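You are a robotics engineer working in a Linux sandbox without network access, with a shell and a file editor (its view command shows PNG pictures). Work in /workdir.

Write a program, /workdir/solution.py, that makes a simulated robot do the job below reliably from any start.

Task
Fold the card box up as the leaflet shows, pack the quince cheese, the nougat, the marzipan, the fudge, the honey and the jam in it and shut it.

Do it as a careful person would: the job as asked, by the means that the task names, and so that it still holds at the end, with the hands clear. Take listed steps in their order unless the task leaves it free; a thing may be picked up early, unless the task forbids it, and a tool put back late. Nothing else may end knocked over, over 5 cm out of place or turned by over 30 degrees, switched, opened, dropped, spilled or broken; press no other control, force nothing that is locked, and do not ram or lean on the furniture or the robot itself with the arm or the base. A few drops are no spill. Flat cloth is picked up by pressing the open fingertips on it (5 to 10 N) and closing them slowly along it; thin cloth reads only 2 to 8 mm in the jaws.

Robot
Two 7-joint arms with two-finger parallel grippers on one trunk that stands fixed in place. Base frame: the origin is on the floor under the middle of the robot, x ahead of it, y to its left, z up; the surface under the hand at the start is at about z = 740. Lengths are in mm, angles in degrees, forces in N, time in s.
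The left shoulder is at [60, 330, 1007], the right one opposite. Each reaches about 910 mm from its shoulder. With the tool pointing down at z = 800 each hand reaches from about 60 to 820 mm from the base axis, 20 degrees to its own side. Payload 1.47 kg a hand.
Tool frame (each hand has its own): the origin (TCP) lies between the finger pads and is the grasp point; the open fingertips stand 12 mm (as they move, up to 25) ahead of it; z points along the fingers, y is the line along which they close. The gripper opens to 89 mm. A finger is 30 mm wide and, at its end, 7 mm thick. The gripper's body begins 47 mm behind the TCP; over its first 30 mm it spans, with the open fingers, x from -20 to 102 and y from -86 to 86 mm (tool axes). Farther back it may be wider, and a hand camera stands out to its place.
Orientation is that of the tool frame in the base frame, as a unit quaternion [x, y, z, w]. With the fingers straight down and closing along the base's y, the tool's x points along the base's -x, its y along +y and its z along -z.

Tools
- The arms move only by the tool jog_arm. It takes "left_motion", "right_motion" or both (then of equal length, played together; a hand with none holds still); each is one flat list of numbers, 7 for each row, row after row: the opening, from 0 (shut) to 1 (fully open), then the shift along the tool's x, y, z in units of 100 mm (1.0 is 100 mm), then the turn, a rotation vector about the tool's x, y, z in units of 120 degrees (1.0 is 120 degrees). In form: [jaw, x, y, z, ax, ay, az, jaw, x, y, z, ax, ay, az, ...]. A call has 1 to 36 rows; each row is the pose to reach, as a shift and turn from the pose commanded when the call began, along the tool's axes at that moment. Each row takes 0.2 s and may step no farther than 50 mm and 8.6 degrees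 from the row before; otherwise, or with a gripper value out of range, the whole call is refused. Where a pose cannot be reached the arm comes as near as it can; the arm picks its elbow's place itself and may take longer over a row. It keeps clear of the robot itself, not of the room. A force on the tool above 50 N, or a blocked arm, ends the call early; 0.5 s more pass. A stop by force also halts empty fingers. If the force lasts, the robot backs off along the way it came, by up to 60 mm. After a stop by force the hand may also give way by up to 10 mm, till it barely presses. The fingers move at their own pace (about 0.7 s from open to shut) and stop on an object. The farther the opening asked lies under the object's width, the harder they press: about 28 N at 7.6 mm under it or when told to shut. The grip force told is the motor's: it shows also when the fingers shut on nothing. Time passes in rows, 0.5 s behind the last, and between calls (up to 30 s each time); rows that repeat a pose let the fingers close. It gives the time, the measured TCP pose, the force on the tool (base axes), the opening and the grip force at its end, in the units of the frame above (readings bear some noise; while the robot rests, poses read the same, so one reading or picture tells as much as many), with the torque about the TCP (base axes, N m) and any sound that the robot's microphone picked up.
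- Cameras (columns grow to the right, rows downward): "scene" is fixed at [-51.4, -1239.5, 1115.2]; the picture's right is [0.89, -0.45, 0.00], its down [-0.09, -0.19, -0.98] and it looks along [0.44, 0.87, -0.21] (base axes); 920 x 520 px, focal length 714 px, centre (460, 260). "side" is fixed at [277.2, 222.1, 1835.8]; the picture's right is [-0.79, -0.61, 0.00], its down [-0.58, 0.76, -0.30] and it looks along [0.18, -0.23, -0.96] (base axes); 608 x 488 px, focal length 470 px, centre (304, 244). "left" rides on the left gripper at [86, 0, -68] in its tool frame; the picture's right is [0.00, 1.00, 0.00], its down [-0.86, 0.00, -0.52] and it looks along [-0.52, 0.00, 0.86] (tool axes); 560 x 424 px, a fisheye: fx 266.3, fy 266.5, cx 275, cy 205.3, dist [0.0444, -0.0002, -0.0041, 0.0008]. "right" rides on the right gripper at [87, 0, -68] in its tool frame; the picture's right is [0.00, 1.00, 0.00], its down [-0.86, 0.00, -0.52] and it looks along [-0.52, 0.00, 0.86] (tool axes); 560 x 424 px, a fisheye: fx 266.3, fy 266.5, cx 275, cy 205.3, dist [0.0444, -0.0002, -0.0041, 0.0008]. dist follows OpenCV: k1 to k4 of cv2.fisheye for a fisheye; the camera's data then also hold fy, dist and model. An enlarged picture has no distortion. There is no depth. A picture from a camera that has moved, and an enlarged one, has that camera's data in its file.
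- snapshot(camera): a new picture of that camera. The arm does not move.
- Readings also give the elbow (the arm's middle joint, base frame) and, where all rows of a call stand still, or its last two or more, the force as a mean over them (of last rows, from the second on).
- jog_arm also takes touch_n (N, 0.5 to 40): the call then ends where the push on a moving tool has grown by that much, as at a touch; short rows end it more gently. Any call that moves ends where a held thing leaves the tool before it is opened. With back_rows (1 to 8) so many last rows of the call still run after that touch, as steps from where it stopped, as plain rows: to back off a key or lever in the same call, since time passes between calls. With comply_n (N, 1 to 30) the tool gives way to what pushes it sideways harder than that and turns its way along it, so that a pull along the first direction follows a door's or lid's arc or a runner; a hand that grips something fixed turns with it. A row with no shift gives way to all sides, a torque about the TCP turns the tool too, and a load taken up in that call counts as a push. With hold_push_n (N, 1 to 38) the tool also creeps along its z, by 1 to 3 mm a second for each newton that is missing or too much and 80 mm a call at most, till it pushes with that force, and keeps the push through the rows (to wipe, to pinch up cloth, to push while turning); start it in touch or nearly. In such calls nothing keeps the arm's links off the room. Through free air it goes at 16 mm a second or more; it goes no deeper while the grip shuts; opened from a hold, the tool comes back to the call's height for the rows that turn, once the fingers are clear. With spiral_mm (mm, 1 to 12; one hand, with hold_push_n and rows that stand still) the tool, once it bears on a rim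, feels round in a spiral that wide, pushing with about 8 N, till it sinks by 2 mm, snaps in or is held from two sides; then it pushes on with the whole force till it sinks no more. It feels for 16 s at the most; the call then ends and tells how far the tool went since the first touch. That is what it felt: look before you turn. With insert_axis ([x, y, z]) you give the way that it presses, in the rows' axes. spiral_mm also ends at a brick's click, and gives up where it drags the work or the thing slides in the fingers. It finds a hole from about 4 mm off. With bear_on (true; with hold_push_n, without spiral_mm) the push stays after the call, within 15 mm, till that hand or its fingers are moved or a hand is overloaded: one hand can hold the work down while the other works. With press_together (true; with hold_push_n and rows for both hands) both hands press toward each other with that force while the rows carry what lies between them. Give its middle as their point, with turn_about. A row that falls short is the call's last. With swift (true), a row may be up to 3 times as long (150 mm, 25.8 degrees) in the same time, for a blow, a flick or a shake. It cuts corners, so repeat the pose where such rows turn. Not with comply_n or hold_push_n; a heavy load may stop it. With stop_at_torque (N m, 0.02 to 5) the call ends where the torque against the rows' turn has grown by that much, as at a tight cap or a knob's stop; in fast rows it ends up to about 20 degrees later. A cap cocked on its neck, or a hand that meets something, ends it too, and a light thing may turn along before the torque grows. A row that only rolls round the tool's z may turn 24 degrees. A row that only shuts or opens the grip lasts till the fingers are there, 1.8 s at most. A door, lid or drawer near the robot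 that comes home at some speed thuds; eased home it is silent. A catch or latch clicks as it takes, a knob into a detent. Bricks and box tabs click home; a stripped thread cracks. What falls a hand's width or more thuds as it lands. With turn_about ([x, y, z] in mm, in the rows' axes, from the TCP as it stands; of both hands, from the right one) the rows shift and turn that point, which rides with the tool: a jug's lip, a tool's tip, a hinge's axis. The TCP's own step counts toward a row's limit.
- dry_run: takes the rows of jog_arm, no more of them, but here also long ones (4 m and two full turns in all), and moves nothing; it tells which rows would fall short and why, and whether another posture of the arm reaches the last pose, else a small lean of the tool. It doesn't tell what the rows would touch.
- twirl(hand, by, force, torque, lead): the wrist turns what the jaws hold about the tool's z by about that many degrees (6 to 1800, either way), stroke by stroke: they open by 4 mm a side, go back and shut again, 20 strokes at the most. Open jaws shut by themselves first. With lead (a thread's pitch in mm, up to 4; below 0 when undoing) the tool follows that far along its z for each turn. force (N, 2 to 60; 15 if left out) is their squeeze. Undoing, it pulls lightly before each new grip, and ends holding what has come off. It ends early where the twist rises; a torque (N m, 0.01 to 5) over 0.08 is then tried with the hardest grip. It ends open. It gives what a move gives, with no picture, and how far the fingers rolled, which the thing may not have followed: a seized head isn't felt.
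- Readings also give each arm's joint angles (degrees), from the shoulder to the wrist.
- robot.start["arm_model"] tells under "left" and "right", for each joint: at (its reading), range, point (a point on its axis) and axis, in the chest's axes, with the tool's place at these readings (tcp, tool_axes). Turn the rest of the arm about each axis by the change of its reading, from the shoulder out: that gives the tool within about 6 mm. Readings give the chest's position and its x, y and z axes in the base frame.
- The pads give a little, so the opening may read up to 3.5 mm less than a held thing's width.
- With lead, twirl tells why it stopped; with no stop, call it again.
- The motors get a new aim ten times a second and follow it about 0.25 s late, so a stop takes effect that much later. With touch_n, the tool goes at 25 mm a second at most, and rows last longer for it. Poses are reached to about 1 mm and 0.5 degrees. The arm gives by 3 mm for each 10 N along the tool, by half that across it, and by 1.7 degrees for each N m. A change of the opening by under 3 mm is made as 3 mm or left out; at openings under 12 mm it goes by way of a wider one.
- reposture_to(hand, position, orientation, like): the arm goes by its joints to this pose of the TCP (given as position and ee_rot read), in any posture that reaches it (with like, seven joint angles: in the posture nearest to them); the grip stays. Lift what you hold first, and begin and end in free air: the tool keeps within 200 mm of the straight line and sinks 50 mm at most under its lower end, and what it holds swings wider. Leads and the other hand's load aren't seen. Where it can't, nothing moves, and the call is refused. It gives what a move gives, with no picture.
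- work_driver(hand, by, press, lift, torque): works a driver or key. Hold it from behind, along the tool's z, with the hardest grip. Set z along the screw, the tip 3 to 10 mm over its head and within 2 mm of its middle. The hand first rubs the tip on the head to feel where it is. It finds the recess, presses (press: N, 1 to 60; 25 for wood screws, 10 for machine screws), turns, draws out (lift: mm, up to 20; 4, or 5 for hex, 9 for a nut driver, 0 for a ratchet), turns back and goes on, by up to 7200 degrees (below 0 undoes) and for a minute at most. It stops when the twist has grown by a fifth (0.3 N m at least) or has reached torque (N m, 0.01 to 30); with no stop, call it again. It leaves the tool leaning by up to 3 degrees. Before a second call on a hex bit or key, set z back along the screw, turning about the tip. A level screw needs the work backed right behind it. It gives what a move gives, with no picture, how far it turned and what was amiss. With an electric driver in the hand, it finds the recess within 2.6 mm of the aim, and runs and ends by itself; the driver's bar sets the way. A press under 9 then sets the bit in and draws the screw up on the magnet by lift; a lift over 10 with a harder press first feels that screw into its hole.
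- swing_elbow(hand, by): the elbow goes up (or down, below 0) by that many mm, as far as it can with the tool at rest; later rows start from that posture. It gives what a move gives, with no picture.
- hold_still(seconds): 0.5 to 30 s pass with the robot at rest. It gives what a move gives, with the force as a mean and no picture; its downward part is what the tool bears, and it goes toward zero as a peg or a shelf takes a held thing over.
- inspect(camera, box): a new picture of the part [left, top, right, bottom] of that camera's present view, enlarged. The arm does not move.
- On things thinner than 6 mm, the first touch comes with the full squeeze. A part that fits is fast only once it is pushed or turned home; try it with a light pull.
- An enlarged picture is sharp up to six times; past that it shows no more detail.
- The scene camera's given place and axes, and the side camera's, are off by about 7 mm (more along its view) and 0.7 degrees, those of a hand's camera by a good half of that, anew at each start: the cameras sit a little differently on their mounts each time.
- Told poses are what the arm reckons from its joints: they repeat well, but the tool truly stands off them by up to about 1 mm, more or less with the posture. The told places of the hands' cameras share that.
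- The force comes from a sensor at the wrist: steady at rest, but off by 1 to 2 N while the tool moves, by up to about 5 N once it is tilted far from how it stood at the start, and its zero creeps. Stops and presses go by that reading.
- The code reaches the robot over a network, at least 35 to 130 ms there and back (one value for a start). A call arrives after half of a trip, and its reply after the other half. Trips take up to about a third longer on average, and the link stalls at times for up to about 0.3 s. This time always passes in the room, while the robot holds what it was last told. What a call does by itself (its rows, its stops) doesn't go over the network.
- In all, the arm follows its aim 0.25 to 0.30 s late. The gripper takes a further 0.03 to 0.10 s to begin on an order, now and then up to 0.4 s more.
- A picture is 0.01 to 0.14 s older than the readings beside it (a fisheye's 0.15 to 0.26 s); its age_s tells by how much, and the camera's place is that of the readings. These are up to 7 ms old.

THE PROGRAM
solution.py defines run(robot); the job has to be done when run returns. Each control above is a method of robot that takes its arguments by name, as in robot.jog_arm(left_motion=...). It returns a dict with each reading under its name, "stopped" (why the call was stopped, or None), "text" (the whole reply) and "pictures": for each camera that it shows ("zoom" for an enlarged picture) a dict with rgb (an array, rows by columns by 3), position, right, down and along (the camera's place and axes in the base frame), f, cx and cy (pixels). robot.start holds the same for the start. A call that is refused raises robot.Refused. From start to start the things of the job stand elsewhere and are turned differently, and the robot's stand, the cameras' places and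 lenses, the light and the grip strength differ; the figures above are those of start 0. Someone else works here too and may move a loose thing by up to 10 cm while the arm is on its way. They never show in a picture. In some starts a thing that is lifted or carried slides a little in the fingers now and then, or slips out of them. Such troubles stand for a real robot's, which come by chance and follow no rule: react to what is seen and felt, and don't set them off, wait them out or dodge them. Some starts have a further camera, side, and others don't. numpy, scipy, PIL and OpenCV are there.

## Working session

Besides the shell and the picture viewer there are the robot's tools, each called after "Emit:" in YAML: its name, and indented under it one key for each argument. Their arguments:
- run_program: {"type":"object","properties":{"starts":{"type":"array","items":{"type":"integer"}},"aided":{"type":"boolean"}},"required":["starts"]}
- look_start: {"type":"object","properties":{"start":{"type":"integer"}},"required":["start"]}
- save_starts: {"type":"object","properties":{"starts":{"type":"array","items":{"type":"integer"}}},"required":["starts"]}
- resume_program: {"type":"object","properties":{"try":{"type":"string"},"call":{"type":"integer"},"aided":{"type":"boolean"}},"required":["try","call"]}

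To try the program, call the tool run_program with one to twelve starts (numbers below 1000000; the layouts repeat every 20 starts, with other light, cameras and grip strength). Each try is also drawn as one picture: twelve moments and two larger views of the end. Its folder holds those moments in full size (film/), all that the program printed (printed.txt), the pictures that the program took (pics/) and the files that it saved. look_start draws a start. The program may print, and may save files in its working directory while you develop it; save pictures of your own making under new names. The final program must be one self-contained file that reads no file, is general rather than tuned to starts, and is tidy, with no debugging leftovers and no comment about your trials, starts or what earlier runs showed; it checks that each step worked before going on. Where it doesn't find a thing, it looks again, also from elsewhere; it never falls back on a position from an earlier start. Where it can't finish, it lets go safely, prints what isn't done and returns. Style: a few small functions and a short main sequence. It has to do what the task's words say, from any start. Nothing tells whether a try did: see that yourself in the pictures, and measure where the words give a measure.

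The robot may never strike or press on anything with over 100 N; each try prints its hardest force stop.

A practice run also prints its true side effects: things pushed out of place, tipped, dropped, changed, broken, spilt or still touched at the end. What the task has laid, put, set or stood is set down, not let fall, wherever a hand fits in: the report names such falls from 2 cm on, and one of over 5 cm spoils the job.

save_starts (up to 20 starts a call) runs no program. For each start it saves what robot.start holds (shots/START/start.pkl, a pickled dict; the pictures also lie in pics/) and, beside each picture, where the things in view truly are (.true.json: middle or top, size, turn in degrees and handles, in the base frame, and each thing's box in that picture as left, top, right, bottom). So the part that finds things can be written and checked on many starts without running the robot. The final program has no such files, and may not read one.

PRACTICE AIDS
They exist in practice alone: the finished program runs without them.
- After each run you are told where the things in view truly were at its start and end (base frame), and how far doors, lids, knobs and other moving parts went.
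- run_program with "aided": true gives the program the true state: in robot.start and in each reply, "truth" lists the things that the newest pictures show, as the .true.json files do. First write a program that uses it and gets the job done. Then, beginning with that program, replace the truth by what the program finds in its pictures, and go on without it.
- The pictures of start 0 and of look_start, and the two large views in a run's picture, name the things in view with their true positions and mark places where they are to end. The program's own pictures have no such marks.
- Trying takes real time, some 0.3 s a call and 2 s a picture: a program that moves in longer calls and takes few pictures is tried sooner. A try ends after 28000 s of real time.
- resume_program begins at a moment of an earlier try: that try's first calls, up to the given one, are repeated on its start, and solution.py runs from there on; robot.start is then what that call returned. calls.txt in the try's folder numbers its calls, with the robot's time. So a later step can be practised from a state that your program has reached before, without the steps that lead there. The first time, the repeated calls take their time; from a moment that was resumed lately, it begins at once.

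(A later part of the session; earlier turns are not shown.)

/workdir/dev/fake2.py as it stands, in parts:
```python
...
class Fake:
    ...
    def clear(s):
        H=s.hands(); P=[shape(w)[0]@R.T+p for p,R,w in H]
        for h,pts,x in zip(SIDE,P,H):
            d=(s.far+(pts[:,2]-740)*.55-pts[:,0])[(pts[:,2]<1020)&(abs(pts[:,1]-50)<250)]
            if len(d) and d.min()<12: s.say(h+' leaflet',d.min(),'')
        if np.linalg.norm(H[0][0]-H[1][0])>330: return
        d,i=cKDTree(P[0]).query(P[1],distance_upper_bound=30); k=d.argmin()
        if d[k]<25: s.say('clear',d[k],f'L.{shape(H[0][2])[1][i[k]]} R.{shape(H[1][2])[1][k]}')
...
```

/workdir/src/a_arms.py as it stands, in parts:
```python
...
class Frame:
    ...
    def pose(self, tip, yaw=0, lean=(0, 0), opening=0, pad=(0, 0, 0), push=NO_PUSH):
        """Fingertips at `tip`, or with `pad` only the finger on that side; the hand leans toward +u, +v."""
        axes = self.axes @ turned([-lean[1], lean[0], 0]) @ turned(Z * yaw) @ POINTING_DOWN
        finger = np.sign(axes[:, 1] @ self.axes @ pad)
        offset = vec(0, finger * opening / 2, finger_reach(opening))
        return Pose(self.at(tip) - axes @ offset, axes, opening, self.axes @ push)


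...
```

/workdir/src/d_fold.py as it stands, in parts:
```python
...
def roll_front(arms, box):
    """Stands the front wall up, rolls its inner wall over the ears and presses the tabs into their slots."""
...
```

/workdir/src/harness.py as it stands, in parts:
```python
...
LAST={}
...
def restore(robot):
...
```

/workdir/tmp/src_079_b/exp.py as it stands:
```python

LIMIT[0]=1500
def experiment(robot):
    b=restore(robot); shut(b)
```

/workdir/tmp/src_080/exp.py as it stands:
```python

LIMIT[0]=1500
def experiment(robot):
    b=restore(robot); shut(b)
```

```bash
cd /workdir && cat src/b_vision.py && cat src/harness.py && cat dev/sum dev/mk
```

```text
# ---------------------------------------------------------------- the card

def card_panels():
    """Each panel's parent, a point of its crease, the way it extends from there, and its flat outline."""
    def both_sides(*half):
        return list(half) + [(-u, v) for u, v in reversed(half)]

    panels = {
        'base': (None, (0, 0), V, both_sides((106.5, -91.5), (106.5, 91.5))),
        'front': ('base', (0, -91.5), -V, both_sides((106.5, -91.5), (106.5, -142.6))),
        'rim': ('front', (0, -142.6), -V, both_sides((104, -142.6), (104, -149.6))),
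        'inner': ('rim', (0, -149.6), -V,
                  both_sides((104, -149.6), (101, -198), (76, -198), (76, -201), (42, -201), (42, -198))),
        'back': ('base', (0, 91.5), V, both_sides((106.5, 91.5), (106.5, 142.5))),
        'lid': ('back', (0, 142.5), V, both_sides((102, 142.5), (102, 315.5))),
        'flap': ('lid', (0, 315.5), V, both_sides((97.5, 315.5), (85.5, 359))),
    }
    ear = [(109, 88), (155.6, 88), (155.6, 127), (145.5, 147), (109, 147)]
    wing = [(102, 149.5), (117, 155.5), (133, 174), (144.5, 197), (144.5, 293), (102, 309)]
    for s in (1, -1):
        panels['side', s] = ('base', (s * 106.5, 0), s * U,
                             [(s * 106.5, -88), (s * 157.6, -88), (s * 157.6, 88), (s * 106.5, 88)])
        panels['wing', s] = ('lid', (s * 102, 0), s * U, [(s * u, v) for u, v in wing])
        for e in (1, -1):
            panels['ear', s, e] = (('side', s), (0, e * 88), e * V, [(s * u, e * v) for u, v in ear])
    return panels


def along_edges(outline, step=5):
    """Points round an outline, and the direction of the edge at each."""
    corners = np.array(outline, float)
    points, directions = [], []
    for a, b in zip(corners, np.roll(corners, -1, axis=0)):
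        count = int(np.ceil(np.linalg.norm(b - a) / step))
        points += [a + (b - a) * k / count for k in range(count)]
        directions += [(b - a) / np.linalg.norm(b - a)] * count
    return np.pad(points, ((0, 0), (0, 1))), np.pad(directions, ((0, 0), (0, 1)))


PANELS = card_panels()
EDGES = {name: along_edges(panel[3]) for name, panel in PANELS.items()}
CARD = 3.0


def card_faces(box, slide=0.0):
    """The outlines of all panels' faces in the base frame; `slide` moves each point along its edge."""
    placed, faces = {None: (np.eye(3), np.zeros(3))}, []
    for name, (parent, crease, out, _) in PANELS.items():
        crease = vec(*crease, CARD / 2)
        fold = turned(np.cross(out, Z) * box.folds.get(name, 0))
        axes, shift = placed[parent]
        axes, shift = placed[name] = axes @ fold, shift + axes @ (crease - fold @ crease)
        points, directions = EDGES[name]
        faces += [(points + slide * directions + Z * z) @ axes.T + shift for z in (0, CARD)]
    return [box.at(face) for face in faces]


# ---------------------------------------------------------------- seeing

@dataclass
class Camera:
    """How a hand camera truly sits (shift and turn in its own axes) and how it sees the table's colour."""
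    mount: np.ndarray = field(default_factory=lambda: np.zeros(6))
    table_tint: np.ndarray = None


class Picture:
    def __init__(self, data, camera):
        self.data, self.camera = data, camera
        smooth = cv2.GaussianBlur(data['rgb'].astype(np.float32), (0, 0), 0.7) + 2
        red, green, blue = np.log(smooth).transpose(2, 0, 1)
        tint = np.dstack([red - blue, 2 * green - red - blue, np.log(smooth.mean(axis=2))])
        if camera.table_tint is None:
            lit = tint[tint[..., 2] > np.percentile(tint[..., 2], 80) - 0.8]
            camera.table_tint = np.median(lit[lit[:, 0] < np.percentile(lit[:, 0], 5) + 0.12], axis=0)
        self.warm, self.green, self.light = (tint - camera.table_tint).transpose(2, 0, 1)
        self.lit = self.light > -1.1
        self.table = self.lit & (self.warm < 0.15) & (abs(self.green) < 0.15)
        self.brown = self.warm + 6 * np.minimum(cv2.GaussianBlur(self.green, (0, 0), 1), 0)
        self.card = self.lit * np.clip((self.brown - 0.33) / 0.25, -1, 1)

    def pixels(self, points, mount=None):
        mount = self.camera.mount if mount is None else mount
        data = self.data
        axes = np.column_stack([data['right'], data['down'], data['along']])
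        x, y, z = np.moveaxis(((points - data['position']) @ axes - mount[:3]) @ turned(mount[3:]), -1, 0)
        radius = np.hypot(x, y) + 1e-9
        angle = np.arctan2(radius, z)
        scale = angle * np.polyval([*data['dist'][::-1], 1], angle ** 2) / radius
        return np.stack([data['cx'] + data['f'] * x * scale, data['cy'] + data['fy'] * y * scale], axis=-1)

    def covered(self, faces, zoom=1):
        """The part of the picture that these outlines fill."""
        mask = np.zeros(np.multiply(self.lit.shape, zoom), np.uint8)
        for face in faces:
            corners = ((self.pixels(face) + 0.5) * zoom - 0.5) * 16
            cv2.fillPoly(mask, [corners.round().astype(np.int32)], 1, shift=4)
        return mask


def sample(image, pixels, outside=0):
    pixels = pixels.astype(np.float32)
    return cv2.remap(image.astype(np.float32), pixels[..., 0], pixels[..., 1], cv2.INTER_LINEAR, borderValue=outside)


def card_edges(picture, box, reach):
    """Where the card ends near the box's expected outline: point numbers, pixels, normals, number sought."""
    faces = card_faces(box)
    mask = picture.covered(faces, zoom=4)
    spots = picture.pixels(np.vstack(faces))
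    normals = (picture.pixels(np.vstack(card_faces(box, 1.0))) - spots) @ [[0, 1], [-1, 0]]
    normals /= np.linalg.norm(normals, axis=1, keepdims=True) + 1e-9

    def across(steps):
        return spots[:, None] + normals[:, None] * np.asarray(steps)[:, None]

    normals[sample(mask, across([2]) * 4 + 1.5)[:, 0] > 0.5] *= -1
    inside = sample(mask, across([-4, -1, 0.6, 2, 5]) * 4 + 1.5, 0.5)
    on_outline = (abs(inside - [1, 1, 0, 0, 0]) < 0.4).all(axis=1)
    steps = np.arange(-reach - 3, reach + 4.0)
    brown = sample(np.where(picture.lit, picture.brown, np.nan), across(steps), np.nan)
    before, after = brown[:, 3:-4], brown[:, 4:-3]
    crossing = (brown[:, :-7] > 0.45) & (before >= 0.33) & (after < 0.33) & (brown[:, 7:] < 0.2)
    nearest = np.where(crossing, abs(steps[3:-4] + 0.5), np.inf).argmin(axis=1)
    found = np.flatnonzero(on_outline & crossing.any(axis=1))
    before, after = before[found, nearest[found]], after[found, nearest[found]]
    offsets = steps[3:-4][nearest[found]] + (before - 0.33) / (before - after)
    sought = (on_outline & np.isfinite(brown).all(axis=1)).sum()
    return found, spots[found] + normals[found] * offsets[:, None], normals[found], sought


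def fit_card(pictures, box, loose=(), cameras=(), reaches=(14, 6, 3, 2)):
    """Fits the box's place, the creases named in `loose` and the mounts of `cameras` to the card's outline.

    Returns the box and the share of its outline that was seen there.
    """
    def unpack(x):
        folds = {name: box.folds.get(name, 0) + turn for name, turn in zip(loose, x[3:])}
        mounts = dict(zip(map(id, cameras), x[3 + len(loose):].reshape(-1, 6)))
        return replace(box, origin=box.origin + [x[0], x[1], 0], yaw=box.yaw + x[2]).folded(folds), mounts

    def misfit(x):
        guess, mounts = unpack(x)
        points = np.vstack(card_faces(guess))
        errors = [((picture.pixels(points[found], mounts.get(id(picture.camera))) - spots) * normals).sum(axis=1)
                  for picture, (found, spots, normals, _) in zip(pictures, edges)]
        return np.concatenate([*errors, x / spread])

    spread = np.array([30, 30, 10] + [10] * len(loose) + [2, 2, 2, 0.2, 0.2, 0.2] * len(cameras))
    x = np.concatenate([np.zeros(3 + len(loose)), *[camera.mount for camera in cameras]])
    for reach in reaches:
        edges = [card_edges(picture, unpack(x)[0], reach) for picture in pictures]
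        x = least_squares(misfit, x, loss='soft_l1', f_scale=reach / 6, x_scale=spread, max_nfev=12).x
        for camera in cameras:
            camera.mount = unpack(x)[1][id(camera)]
    return unpack(x)[0], sum(len(edge[0]) for edge in edges) / (sum(edge[3] for edge in edges) + 20)


def grid(centre, span, step):
    """A level square of points; rows run along x, columns along y."""
    steps = np.arange(-round(span / step), round(span / step) + 1) * step
    return centre + np.stack(np.meshgrid(steps, steps, [0.0], indexing='ij'), axis=-1)[:, :, 0]


def disc(radius):
    return cv2.getStructuringElement(cv2.MORPH_ELLIPSE, (2 * radius + 1,) * 2)


def stencil(mask, ring):
    """Weights that add up to 1 on the mask and to -1 on a ring round it."""
    inside = (mask > 0.5).astype(np.float32)
    outside = cv2.dilate(inside, disc(ring)) - inside
    return inside / (inside.sum() + 1), outside / (outside.sum() + 1)


def best_shift(scores, step):
    place = np.unravel_index(scores.argmax(), scores.shape)
    return scores.max(), vec(*(np.array(place) - len(scores) // 2) * step, 0)


def search_card(pictures, box, span, turn):
    """The box's rough place, within `span` mm and `turn` degrees of where it was expected."""
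    near, wide = grid(box.origin, 420, 6), grid(box.origin, 420 + span, 6)
    views = [(picture, picture.pixels(near), sample(picture.card, picture.pixels(wide)))
             for picture in pictures]
    guesses = []
    for yaw in box.yaw + np.arange(-turn, turn + 1, 4):
        faces, scores = card_faces(replace(box, yaw=yaw)), 0
        for picture, pixels, seen in views:
            inside, ring = stencil(sample(picture.covered(faces), pixels), 4)
            scores = scores + cv2.matchTemplate(seen, inside - ring, cv2.TM_CCORR)
        guesses.append((*best_shift(scores, 6), yaw))
    _, shift, yaw = max(guesses, key=lambda guess: guess[0])
    return replace(box, origin=box.origin + shift, yaw=yaw)


def likeliest_fold(pictures, box, crease):
    """The angle of that crease at which the box covers most card and least else; in doubt, the expected one."""
    def agreement(angle):
        faces = card_faces(box.folded({crease: angle}))
        seen = sum((picture.card * picture.covered(faces)).sum() for picture in pictures)
        return seen - 2 * abs(angle - box.folds.get(crease, 0))

    return max(range(0, 121, 5), key=agreement)


# ---------------------------------------------------------------- the sweets

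BLOCK, BAR, TIN = (56, 44, 20), (72, 30, 18), (48, 48, 22)
# Size; the wrapper's tint against the table's (warm, green); place (u, v) and heading in the box.
SWEETS = {
    'quince cheese': (BLOCK, (1.47, 0.00), (50, 46, 90)),
    'nougat': (BAR, (0.36, 0.00), (-7, 40, 90)),
    'marzipan': (BAR, (0.50, 0.75), (-57, 40, 90)),
    'fudge': (BLOCK, (1.38, 0.82), (-62, -38, 90)),
    'honey': (TIN, (0.88, 0.34), (3, -38, 90)),
    'jam': (TIN, (0.37, -1.52), (61, -38, 0)),
}


def solid(size):
    """The corners of a sweet of this size; a tin may stand on its rim."""
    corners = np.array(list(product((-1, 1), repeat=3)))
    if sorted(size) == sorted(TIN):
        corners = np.array([(*cos_sin(angle), end) for angle in range(0, 360, 15) for end in (-1, 1)])
    return (corners[:, [0, 1, 2] if size == TIN else [0, 2, 1]] + Z) * size / 2


def glare(picture):
    """How much brighter each pixel is than the table round it; white things show by this alone."""
    light = picture.light - np.median(picture.light[picture.table])
    weight = (picture.table & (light < 0.35)).astype(np.float32)
    return light - cv2.blur(light * weight, (91, 91)) / (cv2.blur(weight, (91, 91)) + 0.02)


def foreground(picture, box):
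    """1 where neither table nor the box's card shows, -1 where one of them does, 0 where it is too dark to tell."""
    on_box = cv2.dilate(picture.covered(card_faces(box)), np.ones((7, 7))) > 0
    contrast = np.linalg.norm(np.maximum([picture.warm, abs(picture.green), glare(picture) - 0.15], 0), axis=0)
    shade = np.clip(np.percentile(np.append(picture.light[on_box], 0), 70) - picture.light, 0, 0.7)
    card = np.clip(picture.warm, 0.7, 0.72 + 0.45 * shade)
    to_card = np.hypot((picture.warm - card) * 0.7, (picture.green - 0.06) * 1.3)
    contrast[on_box] = np.minimum(contrast, to_card)[on_box]
    contrast *= picture.lit | (picture.green < -0.6)
    thing = contrast > np.maximum(0.17, 0.42 * cv2.dilate(contrast, disc(3)))
    thing = cv2.morphologyEx(thing.astype(np.uint8), cv2.MORPH_CLOSE, disc(2))
    for outline in cv2.findContours(thing, cv2.RETR_LIST, cv2.CHAIN_APPROX_SIMPLE)[0]:
        if cv2.contourArea(outline) < 6000:
            cv2.fillPoly(thing, [outline], 1)
    return np.where(cv2.morphologyEx(thing, cv2.MORPH_OPEN, disc(2)), 1.0, np.where(picture.lit, -1.0, 0.0))


def match_shape(picture, things, spot, size):
    """Fits a sweet of this size that stands near `spot`: how well it fits, its frame and its wrapper's tint."""
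    step, top = 1.25, spot + Z * size[2]
    seen = sample(things, picture.pixels(grid(top, 80, step)))
    eye = picture.data['position'] - top
    half, fits = round(60 / step), []
    for yaw in [0] if size == TIN else range(0, 180, 4):
        rays = Frame(-Z * size[2], yaw).at(solid(size)) - eye
        outline = eye - rays * eye[2] / rays[:, 2:]
        hull = cv2.convexHull(((outline[:, 1::-1] / step + half) * 16).astype(np.int32))
        inside, ring = stencil(cv2.fillConvexPoly(np.zeros((2 * half + 1,) * 2), hull, 1, shift=4), 5)
        scores = cv2.matchTemplate(seen, (inside - ring) / 2, cv2.TM_CCORR)
        fits.append((*best_shift(scores, step), yaw, inside > 0))
    score, shift, yaw, inside = max(fits, key=lambda fit: fit[0])
    pixels = picture.pixels(grid(top + shift, 60, step))
    warm, green = sample(picture.warm, pixels)[inside], sample(picture.green, pixels)[inside]
    tint = vec(np.percentile(warm, 88), max(np.percentile(green, [10, 90]), key=abs))
    return score, Frame(spot + shift, yaw, size=size), tint


def wall_gap(box, points):
    """How far these points are outside the tray's walls; below 0 inside."""
    return box.gap(points, 210, 166) + 999 * ('front' not in box.folds)


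def in_box(box, point):
    return wall_gap(box, point) < 0


def by_box(box, point):
    return wall_gap(box, point) < 70


def spot_sweets(picture, box, fallen=()):
    """The sweets below the camera: for each name, how well it matches and its frame. Fallen ones may lie on edge."""
    things, eye = foreground(picture, box), picture.data['position']
    below = vec(*eye[:2], box.origin[2])
    points = grid(below + Z * 15, 1.1 * (eye - below)[2], 2)
    pixels = picture.pixels(points)
    depth = 2 * cv2.distanceTransform((sample(things, pixels) > 0.5).astype(np.uint8), cv2.DIST_L2, 5)
    depth = cv2.GaussianBlur(depth, (0, 0), 3)
    clear_of_fingers = pixels[..., 1] < picture.data['cy'] + 45
    peaks = (depth == cv2.dilate(depth, np.ones((15, 15)))) & (depth > 5.5) & (depth < 32) & clear_of_fingers
    kinds = [(name, size, 0) for name, (size, _, _) in SWEETS.items()]
    kinds += [(name, (length, height, width), 0.06) for name, (length, width, height), _ in kinds if name in fallen]
    found = {}
    for spot in points[peaks]:
        boxed = in_box(box, spot)
        spot = vec(*spot[:2], below[2] + CARD * boxed)
        fits = {size: match_shape(picture, things, spot, size) for size in {size for _, size, _ in kinds}}
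        score, name, size = max((fits[size][0] - 0.4 * np.linalg.norm(fits[size][2] - SWEETS[name][1]) - doubt,
                                 name, size) for name, size, doubt in kinds)
        if score > max(0.43 if boxed else 0.55, found.get(name, [0])[0]):
            found[name] = score, fits[size][1]
    return found

# ---- dev harness
import sys, json, pickle, traceback
np.set_printoptions(precision=1, suppress=True, linewidth=220)
LOG=open('log.txt','w'); FULL=open('full.txt','w'); TRUTH={}; NOW={}; N=[0]; SHOTS=[]
def log(*a): print(*a,file=LOG,flush=True)
def fm(v,d=0): return '('+','.join(f'{x:.{d}f}' for x in v)+')'
SHORT={'left side':'Ls','right side':'Rs','left front ear':'Lfe','right front ear':'Rfe','left back ear':'Lbe','right back ear':'Rbe','front wall':'fw','wall top':'wt','inner wall':'iw','back wall':'bw','lid':'lid','lid flap':'flap','left lid wing':'Lw','right lid wing':'Rw'}
def note(r):
    if r.get('truth'):
        NOW.clear(); NOW.update({t['name']:t for t in r['truth']}); TRUTH.update(NOW)
class Spy:
    def __init__(s,robot):
        s.r=robot; s.Refused=robot.Refused; s.start=dict(robot.start); s.start.setdefault('arm_model',MODEL); note(s.start)
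    def __getattr__(s,name):
        def f(**k):
            N[0]+=1
            if BENCH and BENCH[0].arms.reading['time_s']>LIMIT[0]: raise RuntimeError('time cap')
            try: r=getattr(s.r,name)(**k)
            except s.Refused as e: log('REFUSED',name,str(e)[:200]); raise
            note(r); print(f'#{N[0]}',name,r['text'],file=FULL,flush=True)
            if name=='snapshot': SHOTS.append((N[0],where(),k['camera'],r['pictures'][k['camera']],dict(TRUTH),*[(b.box.origin,b.box.yaw,dict(b.box.folds),b.cameras[k['camera']].mount,b.cameras[k['camera']].table_tint) for b in BENCH if k['camera'] in SIDE]))
            return r
        return f
def where():
    st=[f for f in traceback.extract_stack() if f.name not in ('where','f','go','travel','wait','wrapped','state','snapshot','run','_run','<module>','rise','bend','picture','call') and f.filename==where.__code__.co_filename]
    return f'{st[-1].name}:{st[-1].lineno}' if st else '?'
LAST={}
def state(A,tag=''):
    b=TRUTH.get('card box',{}); r=A.reading; a=[]
    for n,t in sorted(NOW.items()):
        if 'now' in t and abs(t['now']-LAST.get(n,0))>1.5: a.append(f"{SHORT.get(n[9:],n)}={t['now']:.0f}"); LAST[n]=t['now']
    e=''
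    for h in SIDE:
        d=A.measured(h).p-A.aim[h].p; F=A.force(h); D=np.linalg.norm(A.measured(h).p-A.sent[h].p); q=r[h+'_joint angles']
        lim=[f'j{i+1}={q[i]:.0f}' for i,(lo,hi) in enumerate(A.model[h]['range']) if min(q[i]-lo,hi-q[i])<6]
        e+=f' {h[0].upper()}:'+(f'e{fm(d)}' if np.linalg.norm(d)>1.5 else '')+(f'F{fm(F)}' if np.linalg.norm(F)>1.5 else '')+f"w{r[h+'_gripper_width']:.0f}"+(f' D{D:.0f}' if D>24 else '')+''.join(' '+x for x in lim)
    snd=[l for l in r['text'].split('\n') if 'heard' in l or 'out of reach' in l]
    log(f"#{N[0]} t{r['time_s']:.0f} {where()}{tag} | {fm(b.get('centre',[0])[:2])}y{b.get('yaw',0):.0f}{' TILT%d'%b['tilt'] if b.get('tilt') else ''} {' '.join(a)} |{e}",(r['stopped'] or '')[:70],*[x[:170] for x in snd])
def spy_on(name):
    old=getattr(Arms,name)
    def wrapped(self,*a,**k):
        try: return old(self,*a,**k)
        finally:
            if not(name=='wait' and a[0]<=.5): state(self,{'go':'','travel':' T','wait':' W'}[name])
    setattr(Arms,name,wrapped)
for _n in ('go','travel','wait'): spy_on(_n)
def zoom(A,name,P,w=400,cam='scene'):
    R=A.robot; sc=R.start.get('pictures',{}).get(cam) or R.snapshot(camera=cam)['pictures'][cam]
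    d=np.array(P)-sc['position']; c=np.array([sc['cx'],sc['cy']])+sc['f']*np.array([d@sc['right'],d@sc['down']])/(d@sc['along']); h=w*sc['f']/np.linalg.norm(d)/2
    H,W=sc['rgb'].shape[:2]; a=W/H
    r=R.inspect(camera=cam,box=[max(0,c[0]-h),max(0,c[1]-h/a),min(W,c[0]+h),min(H,c[1]+h/a)])
    cv2.imwrite(f'z_{N[0]:03d}_{name}.png',r['pictures']['zoom']['rgb'][:,:,::-1])
def true_box(folds={}):
    b=TRUTH['card box']; return Frame(vec(*b['centre'][:2],740),b['yaw'],dict(folds))
LONG={v:k for k,v in SHORT.items()}
KEY={'front':'fw','rim':'wt','inner':'iw','back':'bw','lid':'lid','flap':'flap',('side',1):'Rs',('side',-1):'Ls',('wing',1):'Rw',('wing',-1):'Lw',('ear',1,-1):'Rfe',('ear',-1,-1):'Lfe',('ear',1,1):'Rbe',('ear',-1,1):'Lbe'}
BENCH=[]; LIMIT=[2000]
def boxline(b,which=()):
    t=TRUTH.get('card box'); s=f'box{fm(b.box.origin,1)}y{b.box.yaw:.1f}'
    if t: s+=f" err{fm(b.box.local(vec(*t['centre']))[:2],1)}"
    for k,a in b.box.folds.items():
        if k in which:
            s+=f' {KEY[k]}={a:.0f}'; t=NOW.get('card box '+LONG[KEY[k]])
            if t: s+=f"/{t['now']:.0f}"
    return s
def after(cls,name,f):
    old=getattr(cls,name) if cls else globals()[name]
    def wrapped(*a,**k):
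        r=old(*a,**k); f(r,*a); return r
    setattr(cls,name,wrapped) if cls else globals().__setitem__(name,wrapped)
SHARE=[0]
after(Bench,'__init__',lambda r,b,*a: BENCH.append(b))
after(None,'fit_card',lambda r,*a: SHARE.__setitem__(0,r[1]))
STATES={}
def plain(f): return (f.origin.tolist(),float(f.yaw),dict(f.folds),f.size)
def save(b): return dict(box=plain(b.box),sweets={n:plain(f) for n,f in b.sweets.items()},room=b.room.astype(np.int16),near=float(b.near),far=float(b.far),cams={h:(c.mount.copy(),c.table_tint) for h,c in b.cameras.items()},extra={k:set(v) for k,v in vars(b).items() if k in ('packed','fallen')})
def restore(robot):
    import base64,zlib
    s=pickle.loads(zlib.decompress(base64.b64decode(STATE))); b=Bench(robot); F=lambda t: Frame(vec(*t[0]),*t[1:])
    b.box=F(s['box']); b.sweets={n:F(t) for n,t in s['sweets'].items()}; b.room=s['room'].astype(np.float32); b.near=s['near']; b.far=s['far']
    for h,(m,t) in s['cams'].items(): b.cameras[h].mount=m; b.cameras[h].table_tint=t
    for n,f in b.sweets.items(): f.size=f.size or SWEETS[n][0]
    vars(b).update(s.get('extra',{}))
    for h in SIDE:
        if b.arms.sent[h].opening<2: b.arms.sent[h].opening=b.arms.aim[h].opening=0
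    return b
def looked(r,b,*a):
    log('LOOK',f'#{N[0]} {SHARE[0]:.2f}',boxline(b,a[0] if a else ())); STATES[N[0]]=save(b); pickle.dump(STATES,open('states.pkl','wb'))
after(Bench,'look',looked)
after(Bench,'survey',lambda r,b: log('SURVEY',f'{SHARE[0]:.2f}',boxline(b),b.near,b.far,*[fm(c.mount,1) for c in b.cameras.values()]))
def sweetline(r,b,*a):
    s=''
    for n in r:
        f=b.sweets[n]; t=TRUTH.get(n); s+=f' {n[:3]}{fm(f.origin[:2])}y{f.yaw:.0f}'+(' EDGE' if f.size!=SWEETS[n][0] else '')+(f' tilt{t["tilt"]}' if t and t.get('tilt') else '')
        if t: s+='e'+fm((vec(*t['centre'])-f.origin)[:2])+('' if SWEETS[n][0]==TIN else f"{(t['yaw']+90*(SWEETS[n][0]==BAR)-f.yaw+90)%180-90:+.0f}")
    log('SWEETS',f'#{N[0]}',s)
after(Bench,'note_sweets',sweetline)
after(None,'sight',lambda g,b,*a: log('GRASP',g.name,g.hand,f'yaw{g.frame.yaw:.0f} w{g.width} lean{g.lean} slack{g.slack} aside{g.aside} room{finger_room(b,g):.0f} awk{awkwardness(b,g):.0f}',fm(b.box.local(g.frame.origin))))
_print=print
def print(*a,**k):
    _print(*a,**k)
    if not k:
        log('PRINT',*a)
        if BENCH: zoom(BENCH[0].arms,'print',BENCH[0].box.at((0,30,40)),700)
_run=globals().get('run')
def run(robot):
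    try: (globals().get('experiment') or _run)(Spy(robot))
    except Exception: log('EXC',traceback.format_exc()[-900:])
    finally: pickle.dump([s for s in SHOTS if s[2] in SIDE],open('shots.pkl','wb'))
#!/bin/bash
# sum RUN : short view of each start of a run
for r in /workdir/runs/$1*; do echo "== $(basename $r)"; grep -E "^(SURVEY|PRINT|EXC|REFUSED)|passed its|blocked|out of reach|TILT([3-9]|[0-9][0-9])|j[1-7]=" $r/log.txt | cut -c1-200 | head -${2:-14}
grep -E "^LOOK" $r/log.txt | awk '{s=""; for(i=6;i<=NF;i++) s=s" "$i; if(s!="") printf "[%s%s]",$3,s} END{print ""}'; grep -c heard $r/log.txt; grep -E "shut_lid" $r/log.txt | sed -n '3p;$p' | cut -c1-60; done
#!/bin/bash
# mk [exp|dev|final]
cd /workdir; case ${1:-dev} in exp) cat src/[a-e]_*.py src/model.py src/harness.py src/state.py src/exp.py;; dev) cat src/[a-e]_*.py src/model.py src/harness.py;; final) cat src/[a-e]_*.py;; esac > solution.py; python3 -m py_compile solution.py
```

```bash
cd /workdir && tail -25 src/e_pack.py; cat src/exp.py; ls runs | tail -5; grep -E "press_tabs|roll_front|LOOK" runs/081_start118/log.txt | sed -n 1,80p | cut -c1-190 | tail -50
```

```text
# ---------------------------------------------------------------- the job

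def prepare(bench):
    bench.survey()
    feel_table(bench)
    make_room(bench)
    bench.look()
    slide(bench, slide_blank, bench.folding_place)


def run(robot):
    bench = Bench(robot)
    steps = [(prepare, 'making room'), (fold_tray, 'folding the tray'), (fold_lid, 'folding the lid'),
             (pack, 'packing the sweets'), (shut, 'shutting the box')]
    for number, (step, _) in enumerate(steps):
        try:
            step(bench)
        except Failed as failure:
            print(f'Stopped, because {failure}. Not done:', ', '.join(name for _, name in steps[number:]))
            with suppress(Failed):
                bench.withdraw()
            return
    print('The box is folded, packed and shut.')
def press_tabs(arms, box):
    def go(*stages):
        for inward, z, opening in stages:
            LAST.clear(); LAST.update({n:t['now'] for n,t in TRUTH.items() if 'now' in t and 'inner' not in n and 'top' not in n and 'front wall' not in n})
            arms.go({'right': box.pose((0, inward - 91.5, z), 180, opening=opening, pad=-V)}, 30)
    go((-3, 26, 28), (-3, 24, 36), (-3, 12, 38), (-3, 6, 38), (-3, 6, 31), (-2, 9, 22), (0, 12, 14), (3, 13, 8), (3,10,0), (3,17,0), (-4,12,14))
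def experiment(robot):
    b=restore(robot); LAST.clear()
    roll_front(b.arms,b.box)
081_start117
081_start118
081_start119
082_start118
083_start118
LOOK #89 0.89 box(370.3,-185.4,739.8)y6.1 err(-0.2,1.4)
LOOK #103 0.97 box(375.4,-21.6,739.8)y1.4 err(-0.4,0.6)
LOOK #117 0.95 box(370.3,-2.1,739.8)y0.4 err(-0.3,0.1)
LOOK #142 0.88 box(369.4,-1.5,739.8)y-0.0 err(-0.4,0.5) Rs=86
LOOK #167 0.79 box(369.7,-1.5,739.8)y0.6 err(-0.7,0.5) Ls=85
LOOK #187 0.83 box(369.0,-0.7,739.8)y0.6 err(-0.0,0.7) Rfe=88/82
LOOK #207 0.90 box(369.1,-0.8,739.8)y0.5 err(-0.1,0.8) Lfe=88/82
LOOK #233 0.87 box(368.7,-0.1,739.8)y0.4 err(0.3,0.1) wt=71/65
#244 t463 roll_front:916 | (369,1)y0 fw=85 Lfe=90 Rfe=90 wt=63 | L:F(-2,3,32)w0 R:e(-0,2,2)F(0,-2,1)w68 
#245 t464 roll_front:921 | (369,1)y0 fw=84 Lfe=88 Rfe=88 | L:F(-1,1,32)w0 R:F(1,-3,0)w55 
#246 t466 roll_front:921 | (369,1)y0 fw=85 iw=7 Lfe=91 Rfe=91 wt=67 | L:F(-1,1,32)w0 R:F(1,-1,2)w48 
#248 t468 roll_front:921 | (369,1)y0 fw=83 Lfe=89 Rfe=89 wt=83 | L:F(-3,3,32)w0 R:F(1,-0,2)w44 
#249 t470 roll_front:921 | (369,1)y0 iw=9 wt=94 | L:F(-3,2,32)w0 R:F(1,-1,3)w38 
#250 t471 roll_front:921 | (369,1)y0 fw=86 iw=32 wt=89 | L:F(-3,2,32)w0 R:e(-1,1,3)F(-2,-3,11)w31 
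#251 t472 roll_front:921 | (369,1)y0 fw=89 iw=58 wt=98 | L:F(-3,2,32)w0 R:e(0,1,2)F(-1,0,8)w20 
#252 t475 press_tabs:932 | (369,1)y0 iw=64 wt=96 | L:F(-3,2,32)w0 R:e(0,4,0)F(1,6,-2)w25 
#253 t476 press_tabs:934 | (369,-1)y0  | L:e(0,-1,2)F(-1,0,5)w0 R:w24 stopped in row 3 (left hand): the force on the tool passed its limit a
LOOK #264 0.81 box(368.8,-1.2,739.8)y0.3 err(0.2,0.2) wt=122/66 fw=109/51 iw=92/35
LOOK #283 0.51 box(364.2,56.7,739.8)y0.2 err(1.8,0.3) Rbe=-15/-11
LOOK #292 0.50 box(364.2,56.9,739.8)y0.2 err(1.8,0.1) Rbe=-14/-11
LOOK #301 0.50 box(363.9,56.7,739.8)y0.1 err(2.1,0.3) Rbe=-15/-11
LOOK #310 0.51 box(364.3,56.8,739.8)y0.2 err(1.7,0.2) Rbe=-15/-11
LOOK #319 0.52 box(365.0,56.8,739.8)y0.3 err(1.0,0.2) Rbe=-14/-11
LOOK #328 0.50 box(364.8,56.7,739.8)y0.3 err(1.2,0.3) Rbe=-14/-11
```

```bash
cd /workdir && cat runs/082*/log.txt | cut -c1-170; echo; cat runs/083*/log.txt | cut -c1-170
```

```text
#1 t445 pin_down:771 T | (369,0)y0 Lbe=-10 Lfe=82 Ls=86 Rbe=-11 Rfe=82 Rs=86 | L:w0 R:w0 
#2 t446 pin_down:772 | (369,0)y0  | L:w0 R:w0 
#3 t448 pin_down:773 | (369,0)y0  | L:e(-0,1,-2)F(-0,1,16)w0 R:w0 
#4 t448 pin_down:775 | (369,0)y0  | L:F(-2,-0,26)w0 R:w0 
#5 t449 pin_down:777 | (369,0)y0  | L:F(-1,-1,30)w0 R:w0 
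#7 t453 approach:814 | (369,0)y0 iw=3 wt=65 | L:F(-1,-1,30)w0 R:w86 
#7 t453 approach:814 T | (369,0)y0  | L:F(-1,-1,30)w0 R:w86 
#8 t454 approach:815 | (369,0)y0  | L:F(-2,-1,30)w0 R:w86 
#9 t457 lift:820 | (369,0)y0 wt=86 | L:F(-0,10,30)w0 R:e(0,5,0)F(2,-10,1)w88 
#10 t459 lift:829 | (369,0)y0 fw=65 Lfe=85 Rfe=85 wt=69 | L:F(-2,3,32)w0 R:F(0,-5,2)w88 
#11 t463 roll_front:916 | (369,0)y0 fw=85 Lfe=90 Rfe=90 wt=64 | L:F(-2,1,31)w0 R:e(-0,1,1)F(0,-2,0)w68 
#12 t464 roll_front:921 | (369,0)y0 Lfe=88 Rfe=88 | L:F(-2,1,31)w0 R:F(1,-2,-1)w55 
#13 t465 roll_front:921 | (369,0)y0 iw=6 Lfe=91 Rfe=91 wt=68 | L:F(-2,1,31)w0 R:F(1,-2,1)w50 
#14 t467 roll_front:921 | (369,0)y0 iw=8 wt=80 | L:F(-2,1,31)w0 R:e(-1,1,-1)F(1,-1,1)w44 
#15 t468 roll_front:921 | (369,0)y0 wt=94 | L:F(-2,1,31)w0 R:e(-1,1,-1)F(0,-2,4)w37 
#16 t469 roll_front:921 | (369,0)y0 fw=88 iw=26 wt=97 | L:F(-1,0,30)w0 R:e(-1,1,1)F(-2,-1,6)w29 
#17 t470 roll_front:921 | (369,0)y0 iw=60 | L:F(-1,-1,30)w0 R:e(-0,1,3)F(-2,-3,10)w19 
#18 t471 press_tabs:1495 | (369,0)y0 iw=52 | L:F(-1,-1,30)w0 R:e(0,1,1)F(0,0,4)w28 
#19 t473 press_tabs:1495 | (369,0)y0  | L:F(-2,-1,30)w0 R:e(0,2,2)F(0,1,2)w32 
#20 t474 press_tabs:1495 | (369,0)y0 iw=56 | L:F(-2,-1,31)w0 R:e(-0,1,2)F(0,2,2)w32 
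#21 t475 press_tabs:1495 | (369,0)y0 iw=62 | L:F(-1,-1,30)w0 R:e(-0,2,0)F(0,3,1)w26 
#22 t476 press_tabs:1495 | (369,0)y0 iw=64 wt=96 | L:F(-1,-1,30)w0 R:e(-0,4,-0)F(1,8,-0)w25 
#23 t477 press_tabs:1495 | (369,0)y0  | L:F(-1,-2,29)w0 R:e(-0,4,-1)F(2,9,-3)w25 

#1 t445 pin_down:771 T | (369,0)y0 Lbe=-10 Lfe=82 Ls=86 Rbe=-11 Rfe=82 Rs=86 | L:w0 R:w0 
#2 t446 pin_down:772 | (369,0)y0  | L:w0 R:w0 
#3 t447 pin_down:773 | (369,0)y0  | L:e(-0,1,-2)F(-0,1,16)w0 R:w0 
#4 t448 pin_down:775 | (369,0)y0  | L:F(-1,0,26)w0 R:w0 
#5 t449 pin_down:777 | (369,0)y0  | L:F(-1,-0,31)w0 R:w0 
#7 t453 approach:814 | (369,0)y0 iw=3 wt=65 | L:F(-1,-0,31)w0 R:w86 
#7 t453 approach:814 T | (369,0)y0  | L:F(-1,-0,31)w0 R:w86 
#8 t454 approach:815 | (369,0)y0  | L:F(-2,-0,31)w0 R:w86 
#9 t456 lift:820 | (369,0)y0 iw=5 wt=86 | L:F(0,10,30)w0 R:e(0,5,0)F(2,-10,1)w88 
#10 t459 lift:829 | (369,1)y0 fw=65 iw=3 Lfe=85 Rfe=85 wt=69 | L:F(-2,3,32)w0 R:F(0,-5,3)w88 
#11 t462 roll_front:916 | (369,1)y0 fw=85 Lfe=90 Rfe=90 wt=63 | L:F(-2,3,32)w0 R:e(-0,1,1)F(-0,-2,1)w68 
#12 t463 roll_front:921 | (369,1)y0 fw=83 Lfe=88 Rfe=88 | L:F(-2,1,32)w0 R:F(1,-2,0)w55 
#13 t465 roll_front:921 | (369,1)y0 iw=8 wt=67 | L:F(-2,1,31)w0 R:F(1,-1,1)w49 
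#15 t468 roll_front:921 | (369,1)y0 Lfe=90 Rfe=90 wt=82 | L:F(-1,1,31)w0 R:e(-1,1,-1)F(1,-0,2)w44 
#17 t470 roll_front:921 | (369,1)y0 fw=86 wt=95 | L:F(-2,3,32)w0 R:e(-1,0,-2)F(0,-1,2)w37 
#18 t472 roll_front:921 | (369,1)y0 iw=24 wt=98 | L:F(-1,2,31)w0 R:e(-1,2,2)F(-3,-1,9)w30 
#19 t473 roll_front:921 | (369,1)y0 fw=89 iw=56 | L:F(-2,3,32)w0 R:e(1,1,3)F(-2,-1,9)w20 
#20 t473 press_tabs:1496 | (369,1)y0 fw=89 iw=47 wt=97 | L:F(-2,2,32)w0 R:e(1,1,1)F(-0,1,3)w28 
#21 t475 press_tabs:1496 | (369,1)y0 fw=88 iw=41 wt=96 | L:F(-2,2,32)w0 R:F(0,0,2)w36 
#22 t476 press_tabs:1496 | (369,1)y0 fw=88 iw=49 wt=97 | L:F(-2,2,32)w0 R:F(-0,1,2)w36 
#23 t477 press_tabs:1496 | (369,1)y0 fw=88 iw=50 wt=97 | L:F(-2,2,32)w0 R:F(-0,2,1)w37 
#25 t479 press_tabs:1496 | (369,0)y0 fw=89 iw=56 wt=97 | L:F(-1,0,29)w0 R:e(-0,2,-1)F(1,4,0)w32 
#26 t481 press_tabs:1496 | (369,0)y0 TILT1 fw=89 iw=63 wt=97 | L:F(-2,1,32)w0 R:e(-0,2,-1)F(2,6,-6)w27 
#27 t482 press_tabs:1496 | (369,0)y0 TILT2 fw=89 iw=66 wt=94 | L:F(-2,1,33)w0 R:e(-1,4,-2)F(2,8,-6)w26 
#28 t483 press_tabs:1496 | (369,0)y0 TILT2 fw=89 iw=67 wt=94 | L:F(-2,1,33)w0 R:e(-1,4,-1)F(2,8,-7)w26 
#29 t483 press_tabs:1496 | (369,-2)y0 TILT1 fw=89 iw=69 wt=92 | L:F(-1,-2,30)w0 R:e(-1,6,-1)F(0,12,-5)w25 
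#30 t485 press_tabs:1496 | (369,-2)y0 TILT3 bw=3 fw=89 iw=92 wt=77 | L:e(0,-1,1)F(-2,-2,32)w0 R:e(-1,3,-2)F(1,7,-6)w18 
#31 t486 press_tabs:1496 | (369,-2)y0 TILT1 bw=1 fw=89 iw=93 wt=76 | L:e(0,-1,0)F(-1,-2,30)w0 R:e(-1,2,-2)F(1,5,-5)w18 
```

```bash
cd /workdir && for r in runs/080* runs/081*; do echo "$(basename $r) $(grep -E 'press_tabs' $r/log.txt | sed -E 's/.*\| \([-0-9,]*\)y-?[0-9]+//; s/\| L:.*R:.*w([0-9]+) */w\1/' | cut -c1-40 | tr '\n' ';' | tr -s ' ' | cut -c1-230)"; done
cat > src/exp.py <<'EOF'
def press_tabs(arms, box):
    def show():
        LAST.clear(); LAST.update({n:t['now'] for n,t in TRUTH.items() if 'now' in t and 'inner' not in n and 'top' not in n and 'front wall' not in n})
    def go(*stages):
        for inward, z, opening, lean in stages:
            show()
            arms.go({'right': [box.pose((0, inward - 91.5, z), 180, (0, -lean), opening=opening)]*2}, 30)
    go((10, 20, 27, 0), (12, 12, 31, 0), (12, 9, 31, -4), (10, 9, 22, -4), (9, 9, 0, -4), (9, 9, 0, 0), (8, 9, 0, 4), (7, 9, 0, 8), (7,9,0,4), (6,9,0,0), (5,12,14,0), (3,12,18,0), (3,14,30,0))
def experiment(robot):
    b=restore(robot); LAST.clear()
    roll_front(b.arms,b.box)
EOF
dev/mk exp
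```

```text
080_start80  iw=67 wt=94 w24; iw=85 wt=82 w20; iw=80 wt=85 w21; iw=103 wt=71 w14; w18; fw=90 iw=108 w9; iw=98 wt=81 w18heard: click, click; w30;
080_start81  iw=84 wt=82 w20; iw=109 wt=72 w9; iw=97 wt=82 w18heard: click, click; w30;
080_start84  iw=64 wt=96 w25; w24; iw=66 wt=94 w24; iw=75 wt=88 w22; iw=76 w22; iw=86 wt=81 w19; w19; iw=97 wt=74 w16; w18; w30; fw=89 iw=94 wt=76 w17; iw=108 wt=72 w9; iw=98 wt=81 w18heard: click, click; w30;
080_start85  iw=68 wt=93 w24; iw=106 wt=70 w13; iw=108 w18; wt=72 w9; iw=98 wt=81 w18heard: click, click; w30;
080_start86  iw=84 wt=82 w20; iw=108 wt=72 w9; iw=97 wt=82 w18heard: click, click; w30;
080_start89  iw=66 wt=95 w24; iw=99 wt=73 w15; iw=102 wt=72 w18; iw=108 w9; iw=98 wt=81 w18heard: click, click; w30;
080_start91  fw=89 iw=63 Lfe=90 Rfe=90 wt=96 w24; iw=66 w24; wt=94 w23; iw=74 wt=89 w22; iw=78 wt=86 w21; iw=86 wt=81 w19; iw=78 wt=86 w21; iw=98 wt=74 w16; iw=102 wt=72 w18; w30;
080_start92  iw=84 wt=82 w20; fw=90 iw=108 wt=72 w9; iw=97 wt=82 w18heard: click, click; w30;
080_start95  iw=80 wt=85 w21; fw=90 iw=108 wt=72 w9; iw=97 wt=82 w18heard: click, click; w30;
080_start96  iw=85 wt=81 w20; iw=109 wt=72 w9; iw=98 wt=81 w18heard: click, click; w30;
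080_start98  iw=64 Rfe=90 wt=96 w25; iw=92 wt=77 w18; iw=96 wt=75 w18; iw=108 wt=72 w9; iw=98 wt=81 w18heard: click, click; w30;
080_start99  iw=74 wt=89 w22; fw=90 iw=108 wt=70 w11; iw=98 wt=81 w18heard: click, click; w29;
081_start102  iw=75 Lfe=90 wt=88 w22; iw=91 wt=78 w18; iw=98 wt=74 w19; iw=108 w9; iw=98 wt=82 w18heard: click, click; w30;
081_start103  iw=64 w25; wt=95 w24; iw=66 w24; iw=68 wt=93 w24; iw=70 w23; iw=82 wt=84 w20; iw=84 w20; iw=93 wt=77 w17; w18; iw=108 wt=72 w9; iw=98 wt=82 w18heard: click, click; w30;
081_start105  iw=84 wt=82 w20; iw=109 wt=72 w9; iw=98 wt=81 w18heard: click, click; w30;
081_start107  iw=76 wt=88 w22; fw=90 iw=108 wt=72 w9; iw=97 wt=82 w18heard: click, click; w30;
081_start108  iw=75 wt=88 w22; iw=108 wt=72 w9; iw=98 wt=81 w18heard: click, click; w30;
081_start110  iw=85 wt=81 w20; iw=109 wt=71 w9; iw=97 wt=82 w18heard: click, click; w30;
081_start113  iw=76 wt=88 w22; fw=90 iw=109 wt=72 w9; iw=98 wt=81 w18heard: click, click; w30;
081_start115  iw=65 Lfe=90 Rfe=90 wt=95 w24; iw=83 wt=83 w20; iw=77 wt=87 w21; iw=100 wt=73 w15; w18; iw=108 w9; iw=98 wt=81 w18heard: click, click; w30;
081_start116  iw=77 wt=87 w22; iw=108 wt=72 w9; iw=97 wt=82 w18heard: click, click; w30;
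081_start117  fw=89 iw=63 Lfe=90 Rfe=90 wt=97 w24; w24; iw=66 wt=95 w24; iw=77 wt=87 w21; iw=81 wt=84 w21; iw=89 wt=79 w18; w18; iw=108 wt=72 w9; iw=98 wt=81 w18heard: click, click; w30;
081_start118  iw=64 wt=96 w25; w24stopped in row 3 (left hand): the f;
081_start119  iw=63 Lfe=90 Rfe=90 wt=96 w24; w24; iw=65 w24; iw=69 wt=92 w23; w23; iw=79 wt=86 w21; iw=81 w20; iw=89 wt=79 w18; w18; iw=108 wt=72 w10; iw=98 wt=81 w18heard: click, click; w30;
```

Emit:
resume_program:
  try: "081_start118"
  call: 233
  aided: true

```text
start 118: the program ran to its end; ended at 484 s after 30 calls; force stops 0; side effects: sweets box is still touched; sweets box inner is still touched; picture: runs/084_start118/film.png
truly, at the start (base frame, mm): card box middle [370.0, -184.0, 741.0], turned 6.0 degrees; quince cheese middle [352.0, 354.0, 750.0], turned -180.0 degrees; card box inside top [370.0, -183.0, 743.0], turned 6.0 degrees; nougat middle [293.0, 295.0, 749.0], turned -99.0 degrees; marzipan middle [463.0, 258.0, 749.0], turned 67.0 degrees; fudge middle [259.0, -434.0, 750.0], turned 31.0 degrees; honey middle [555.0, -362.0, 751.0], turned 21.0 degrees; jam middle [414.0, -471.0, 751.0], turned -158.0 degrees; card box right lid wing middle [466.0, 60.0, 741.0], turned to 0.0 degrees (shut 90.0, open 0.0); card box lid middle [345.0, 44.0, 741.0], turned to 0.0 degrees (shut 90.0, open 0.0); card box right back ear middle [489.0, -54.0, 741.0], turned to 0.0 degrees (shut 90.0, open 0.0); leaflet middle [680.0, -34.0, 873.0], turned -82.0 degrees; card box lid flap middle [334.0, 151.0, 741.0], turned to 0.0 degrees (shut 90.0, open 0.0); card box back wall middle [357.0, -68.0, 741.0], turned to -0.0 degrees (shut 90.0, open 0.0); card box front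 wall middle [383.0, -301.0, 741.0], turned to -0.0 degrees (shut 90.0, open 0.0); card box wall top middle [386.0, -330.0, 741.0], turned to -0.0 degrees (shut 90.0, open 0.0)
truly, at the end (base frame, mm): card box middle [369.0, 0.0, 741.0], turned 0.0 degrees; quince cheese middle [356.0, 430.0, 750.0], turned 90.0 degrees; card box inside top [369.0, 2.0, 743.0], turned 0.0 degrees; nougat middle [272.0, 490.0, 749.0], turned -180.0 degrees; marzipan middle [464.0, 429.0, 749.0], turned 0.0 degrees; fudge middle [259.0, -434.0, 750.0], turned 31.0 degrees; honey middle [555.0, -362.0, 751.0], turned 21.0 degrees; jam middle [414.0, -471.0, 751.0], turned -158.0 degrees; card box front wall middle [369.0, -92.0, 767.0], turned to 88.8 degrees (shut 90.0, open 0.0); card box inner wall middle [369.0, -78.0, 769.0], turned to 71.5 degrees (shut 90.0, open 0.0); card box wall top middle [369.0, -89.0, 793.0], turned to 90.5 degrees (shut 90.0, open 0.0); card box back wall middle [368.0, 117.0, 741.0], turned to 0.0 degrees (shut 90.0, open 0.0); card box left front ear middle [292.0, -89.0, 767.0], turned to 89.5 degrees (shut 90.0, open 0.0); card box right front ear middle [447.0, -88.0, 767.0], turned to 89.5 degrees (shut 90.0, open 0.0); card box right back ear middle [480.0, 117.0, 767.0], turned to -11.0 degrees (shut 90.0, open 0.0); card box left back ear middle [256.0, 116.0, 767.0], turned to -10.5 degrees (shut 90.0, open 0.0)
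truly, parts that move: card box right lid wing turns from 90 (shut) to 0 (open) degrees: 0 at the start, 0 to 0.1 on the way, 0.1 at the end; card box lid turns from 90 (shut) to 0 (open) degrees: 0 at the start, 0 to 0 on the way, -0 at the end; card box right back ear turns from 90 (shut) to 0 (open) degrees: 0 at the start, -11.1 to 0 on the way, -11 at the end; card box lid flap turns from 90 (shut) to 0 (open) degrees: 0 at the start, 0 to 0 on the way, 0 at the end; card box back wall turns from 90 (shut) to 0 (open) degrees: -0 at the start, -0 to -0 on the way, 0 at the end; card box front wall turns from 90 (shut) to 0 (open) degrees: -0 at the start, -0 to 90.4 on the way, 88.8 at the end; card box wall top turns from 90 (shut) to 0 (open) degrees: -0 at the start, -0 to 98 on the way, 90.5 at the end; card box inner wall turns from 90 (shut) to 0 (open) degrees: 3.4 at the start, 3.4 to 71.5 on the way, 71.5 at the end
```

```bash
cd /workdir && grep press_tabs runs/084*/log.txt | cut -c1-150; grep -n -A12 "iw=98 wt=74" runs/080_start91/log.txt | cut -c1-170; grep -n heard runs/080_start91/log.txt | cut -c1-200; grep -n "press_tabs" runs/080_start91/log.txt | wc -l
```

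```text
#18 t471 press_tabs:1498 | (369,1)y0 fw=89 iw=51 wt=98 | L:F(-1,-1,31)w0 R:e(0,2,2)F(0,1,4)w28 
#19 t472 press_tabs:1498 | (369,1)y0 fw=89 iw=52 wt=98 | L:F(-1,-1,31)w0 R:e(-0,2,2)F(0,1,3)w32 
#20 t473 press_tabs:1498 | (369,1)y0 fw=89 iw=57 wt=98 | L:F(-1,-1,31)w0 R:F(1,-1,3)w32 
#21 t474 press_tabs:1498 | (369,1)y0 fw=89 iw=62 wt=96 | L:F(-1,-1,30)w0 R:F(-1,-0,3)w28 
#22 t475 press_tabs:1498 | (369,1)y0 fw=90 iw=67 wt=92 | L:F(-1,-1,30)w0 R:e(-0,2,2)F(-3,1,6)w27 
#23 t477 press_tabs:1498 | (369,1)y0 fw=89 iw=68 wt=93 | L:F(-1,-1,31)w0 R:e(-1,1,2)F(-2,0,6)w24 
#24 t478 press_tabs:1498 | (369,1)y0 fw=89 iw=68 wt=93 | L:F(-1,-1,31)w0 R:e(-1,3,3)F(-0,2,6)w23 
#25 t479 press_tabs:1498 | (369,1)y0 fw=89 iw=69 wt=92 | L:F(-1,-1,30)w0 R:e(-0,3,2)F(0,4,4)w23 
#26 t480 press_tabs:1498 | (369,1)y0 fw=89 iw=69 wt=92 | L:F(-1,-1,31)w0 R:e(-0,3,3)F(-1,3,6)w23 
#27 t481 press_tabs:1498 | (369,0)y0 fw=89 iw=70 wt=92 | L:F(-1,-1,30)w0 R:e(-0,4,4)F(-2,3,8)w23 
#28 t482 press_tabs:1498 | (369,0)y0 fw=89 iw=70 wt=91 | L:F(-1,-1,30)w0 R:e(-0,5,-0)F(2,8,-3)w23 
#29 t483 press_tabs:1498 | (369,0)y0 fw=89 iw=71 wt=91 | L:F(-1,-2,30)w0 R:e(-1,6,0)F(2,12,-4)w22 
#30 t484 press_tabs:1498 | (369,0)y0 fw=89 iw=72 wt=90 | L:F(-1,-2,30)w0 R:e(-1,2,-0)F(0,3,-1)w31 
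180:#223 t420 press_tabs:934 | (427,3)y-1 iw=98 wt=74 | L:F(-2,-1,33)w0 R:F(-1,1,2)w16 
181-#224 t422 press_tabs:935 | (427,3)y-1 iw=102 wt=72 | L:F(-2,-0,33)w0 R:w18 
182-#225 t423 press_tabs:938 | (427,3)y-1  | L:F(-2,-0,33)w0 R:w30 
183-#226 t424 rest:621 | (427,3)y-1 Ls=89 Rs=89 | L:F(-2,-0,33)w0 R:w30 
184-#228 t427 rest:622 | (427,3)y-1  | L:F(-2,-1,33)w0 R:w0 
185-#228 t427 rest:622 T | (427,3)y-1  | L:F(-2,-1,33)w0 R:w0 
186-#229 t429 rest:621 | (427,4)y-1  | L:w0 R:w0 
187-#230 t432 rest:622 T | (427,4)y-1  | L:w0 R:w0 
188-LOOK #234 0.81 box(427.5,5.2,740.2)y-0.6 err(-0.5,-1.2) wt=90/72 fw=93/89 iw=90/101
189-#235 t442 take_front:753 T | (427,4)y-1  | L:w0 R:w0 
190-#236 t445 take_front:754 | (427,5)y-1 iw=109 | L:w0 R:w9 
191-#237 t446 take_front:757 | (427,5)y-1  | L:w0 R:F(1,1,13)w9 
192-#238 t452 fold_ear:866 T | (427,5)y-1 iw=104 wt=76 | L:w0 R:F(1,1,11)w10 
195:#241 t460 fold_ear:870 | (427,5)y-1 Rbe=163 | L:w14 R:F(1,0,11)w10  heard: click, click
10
```

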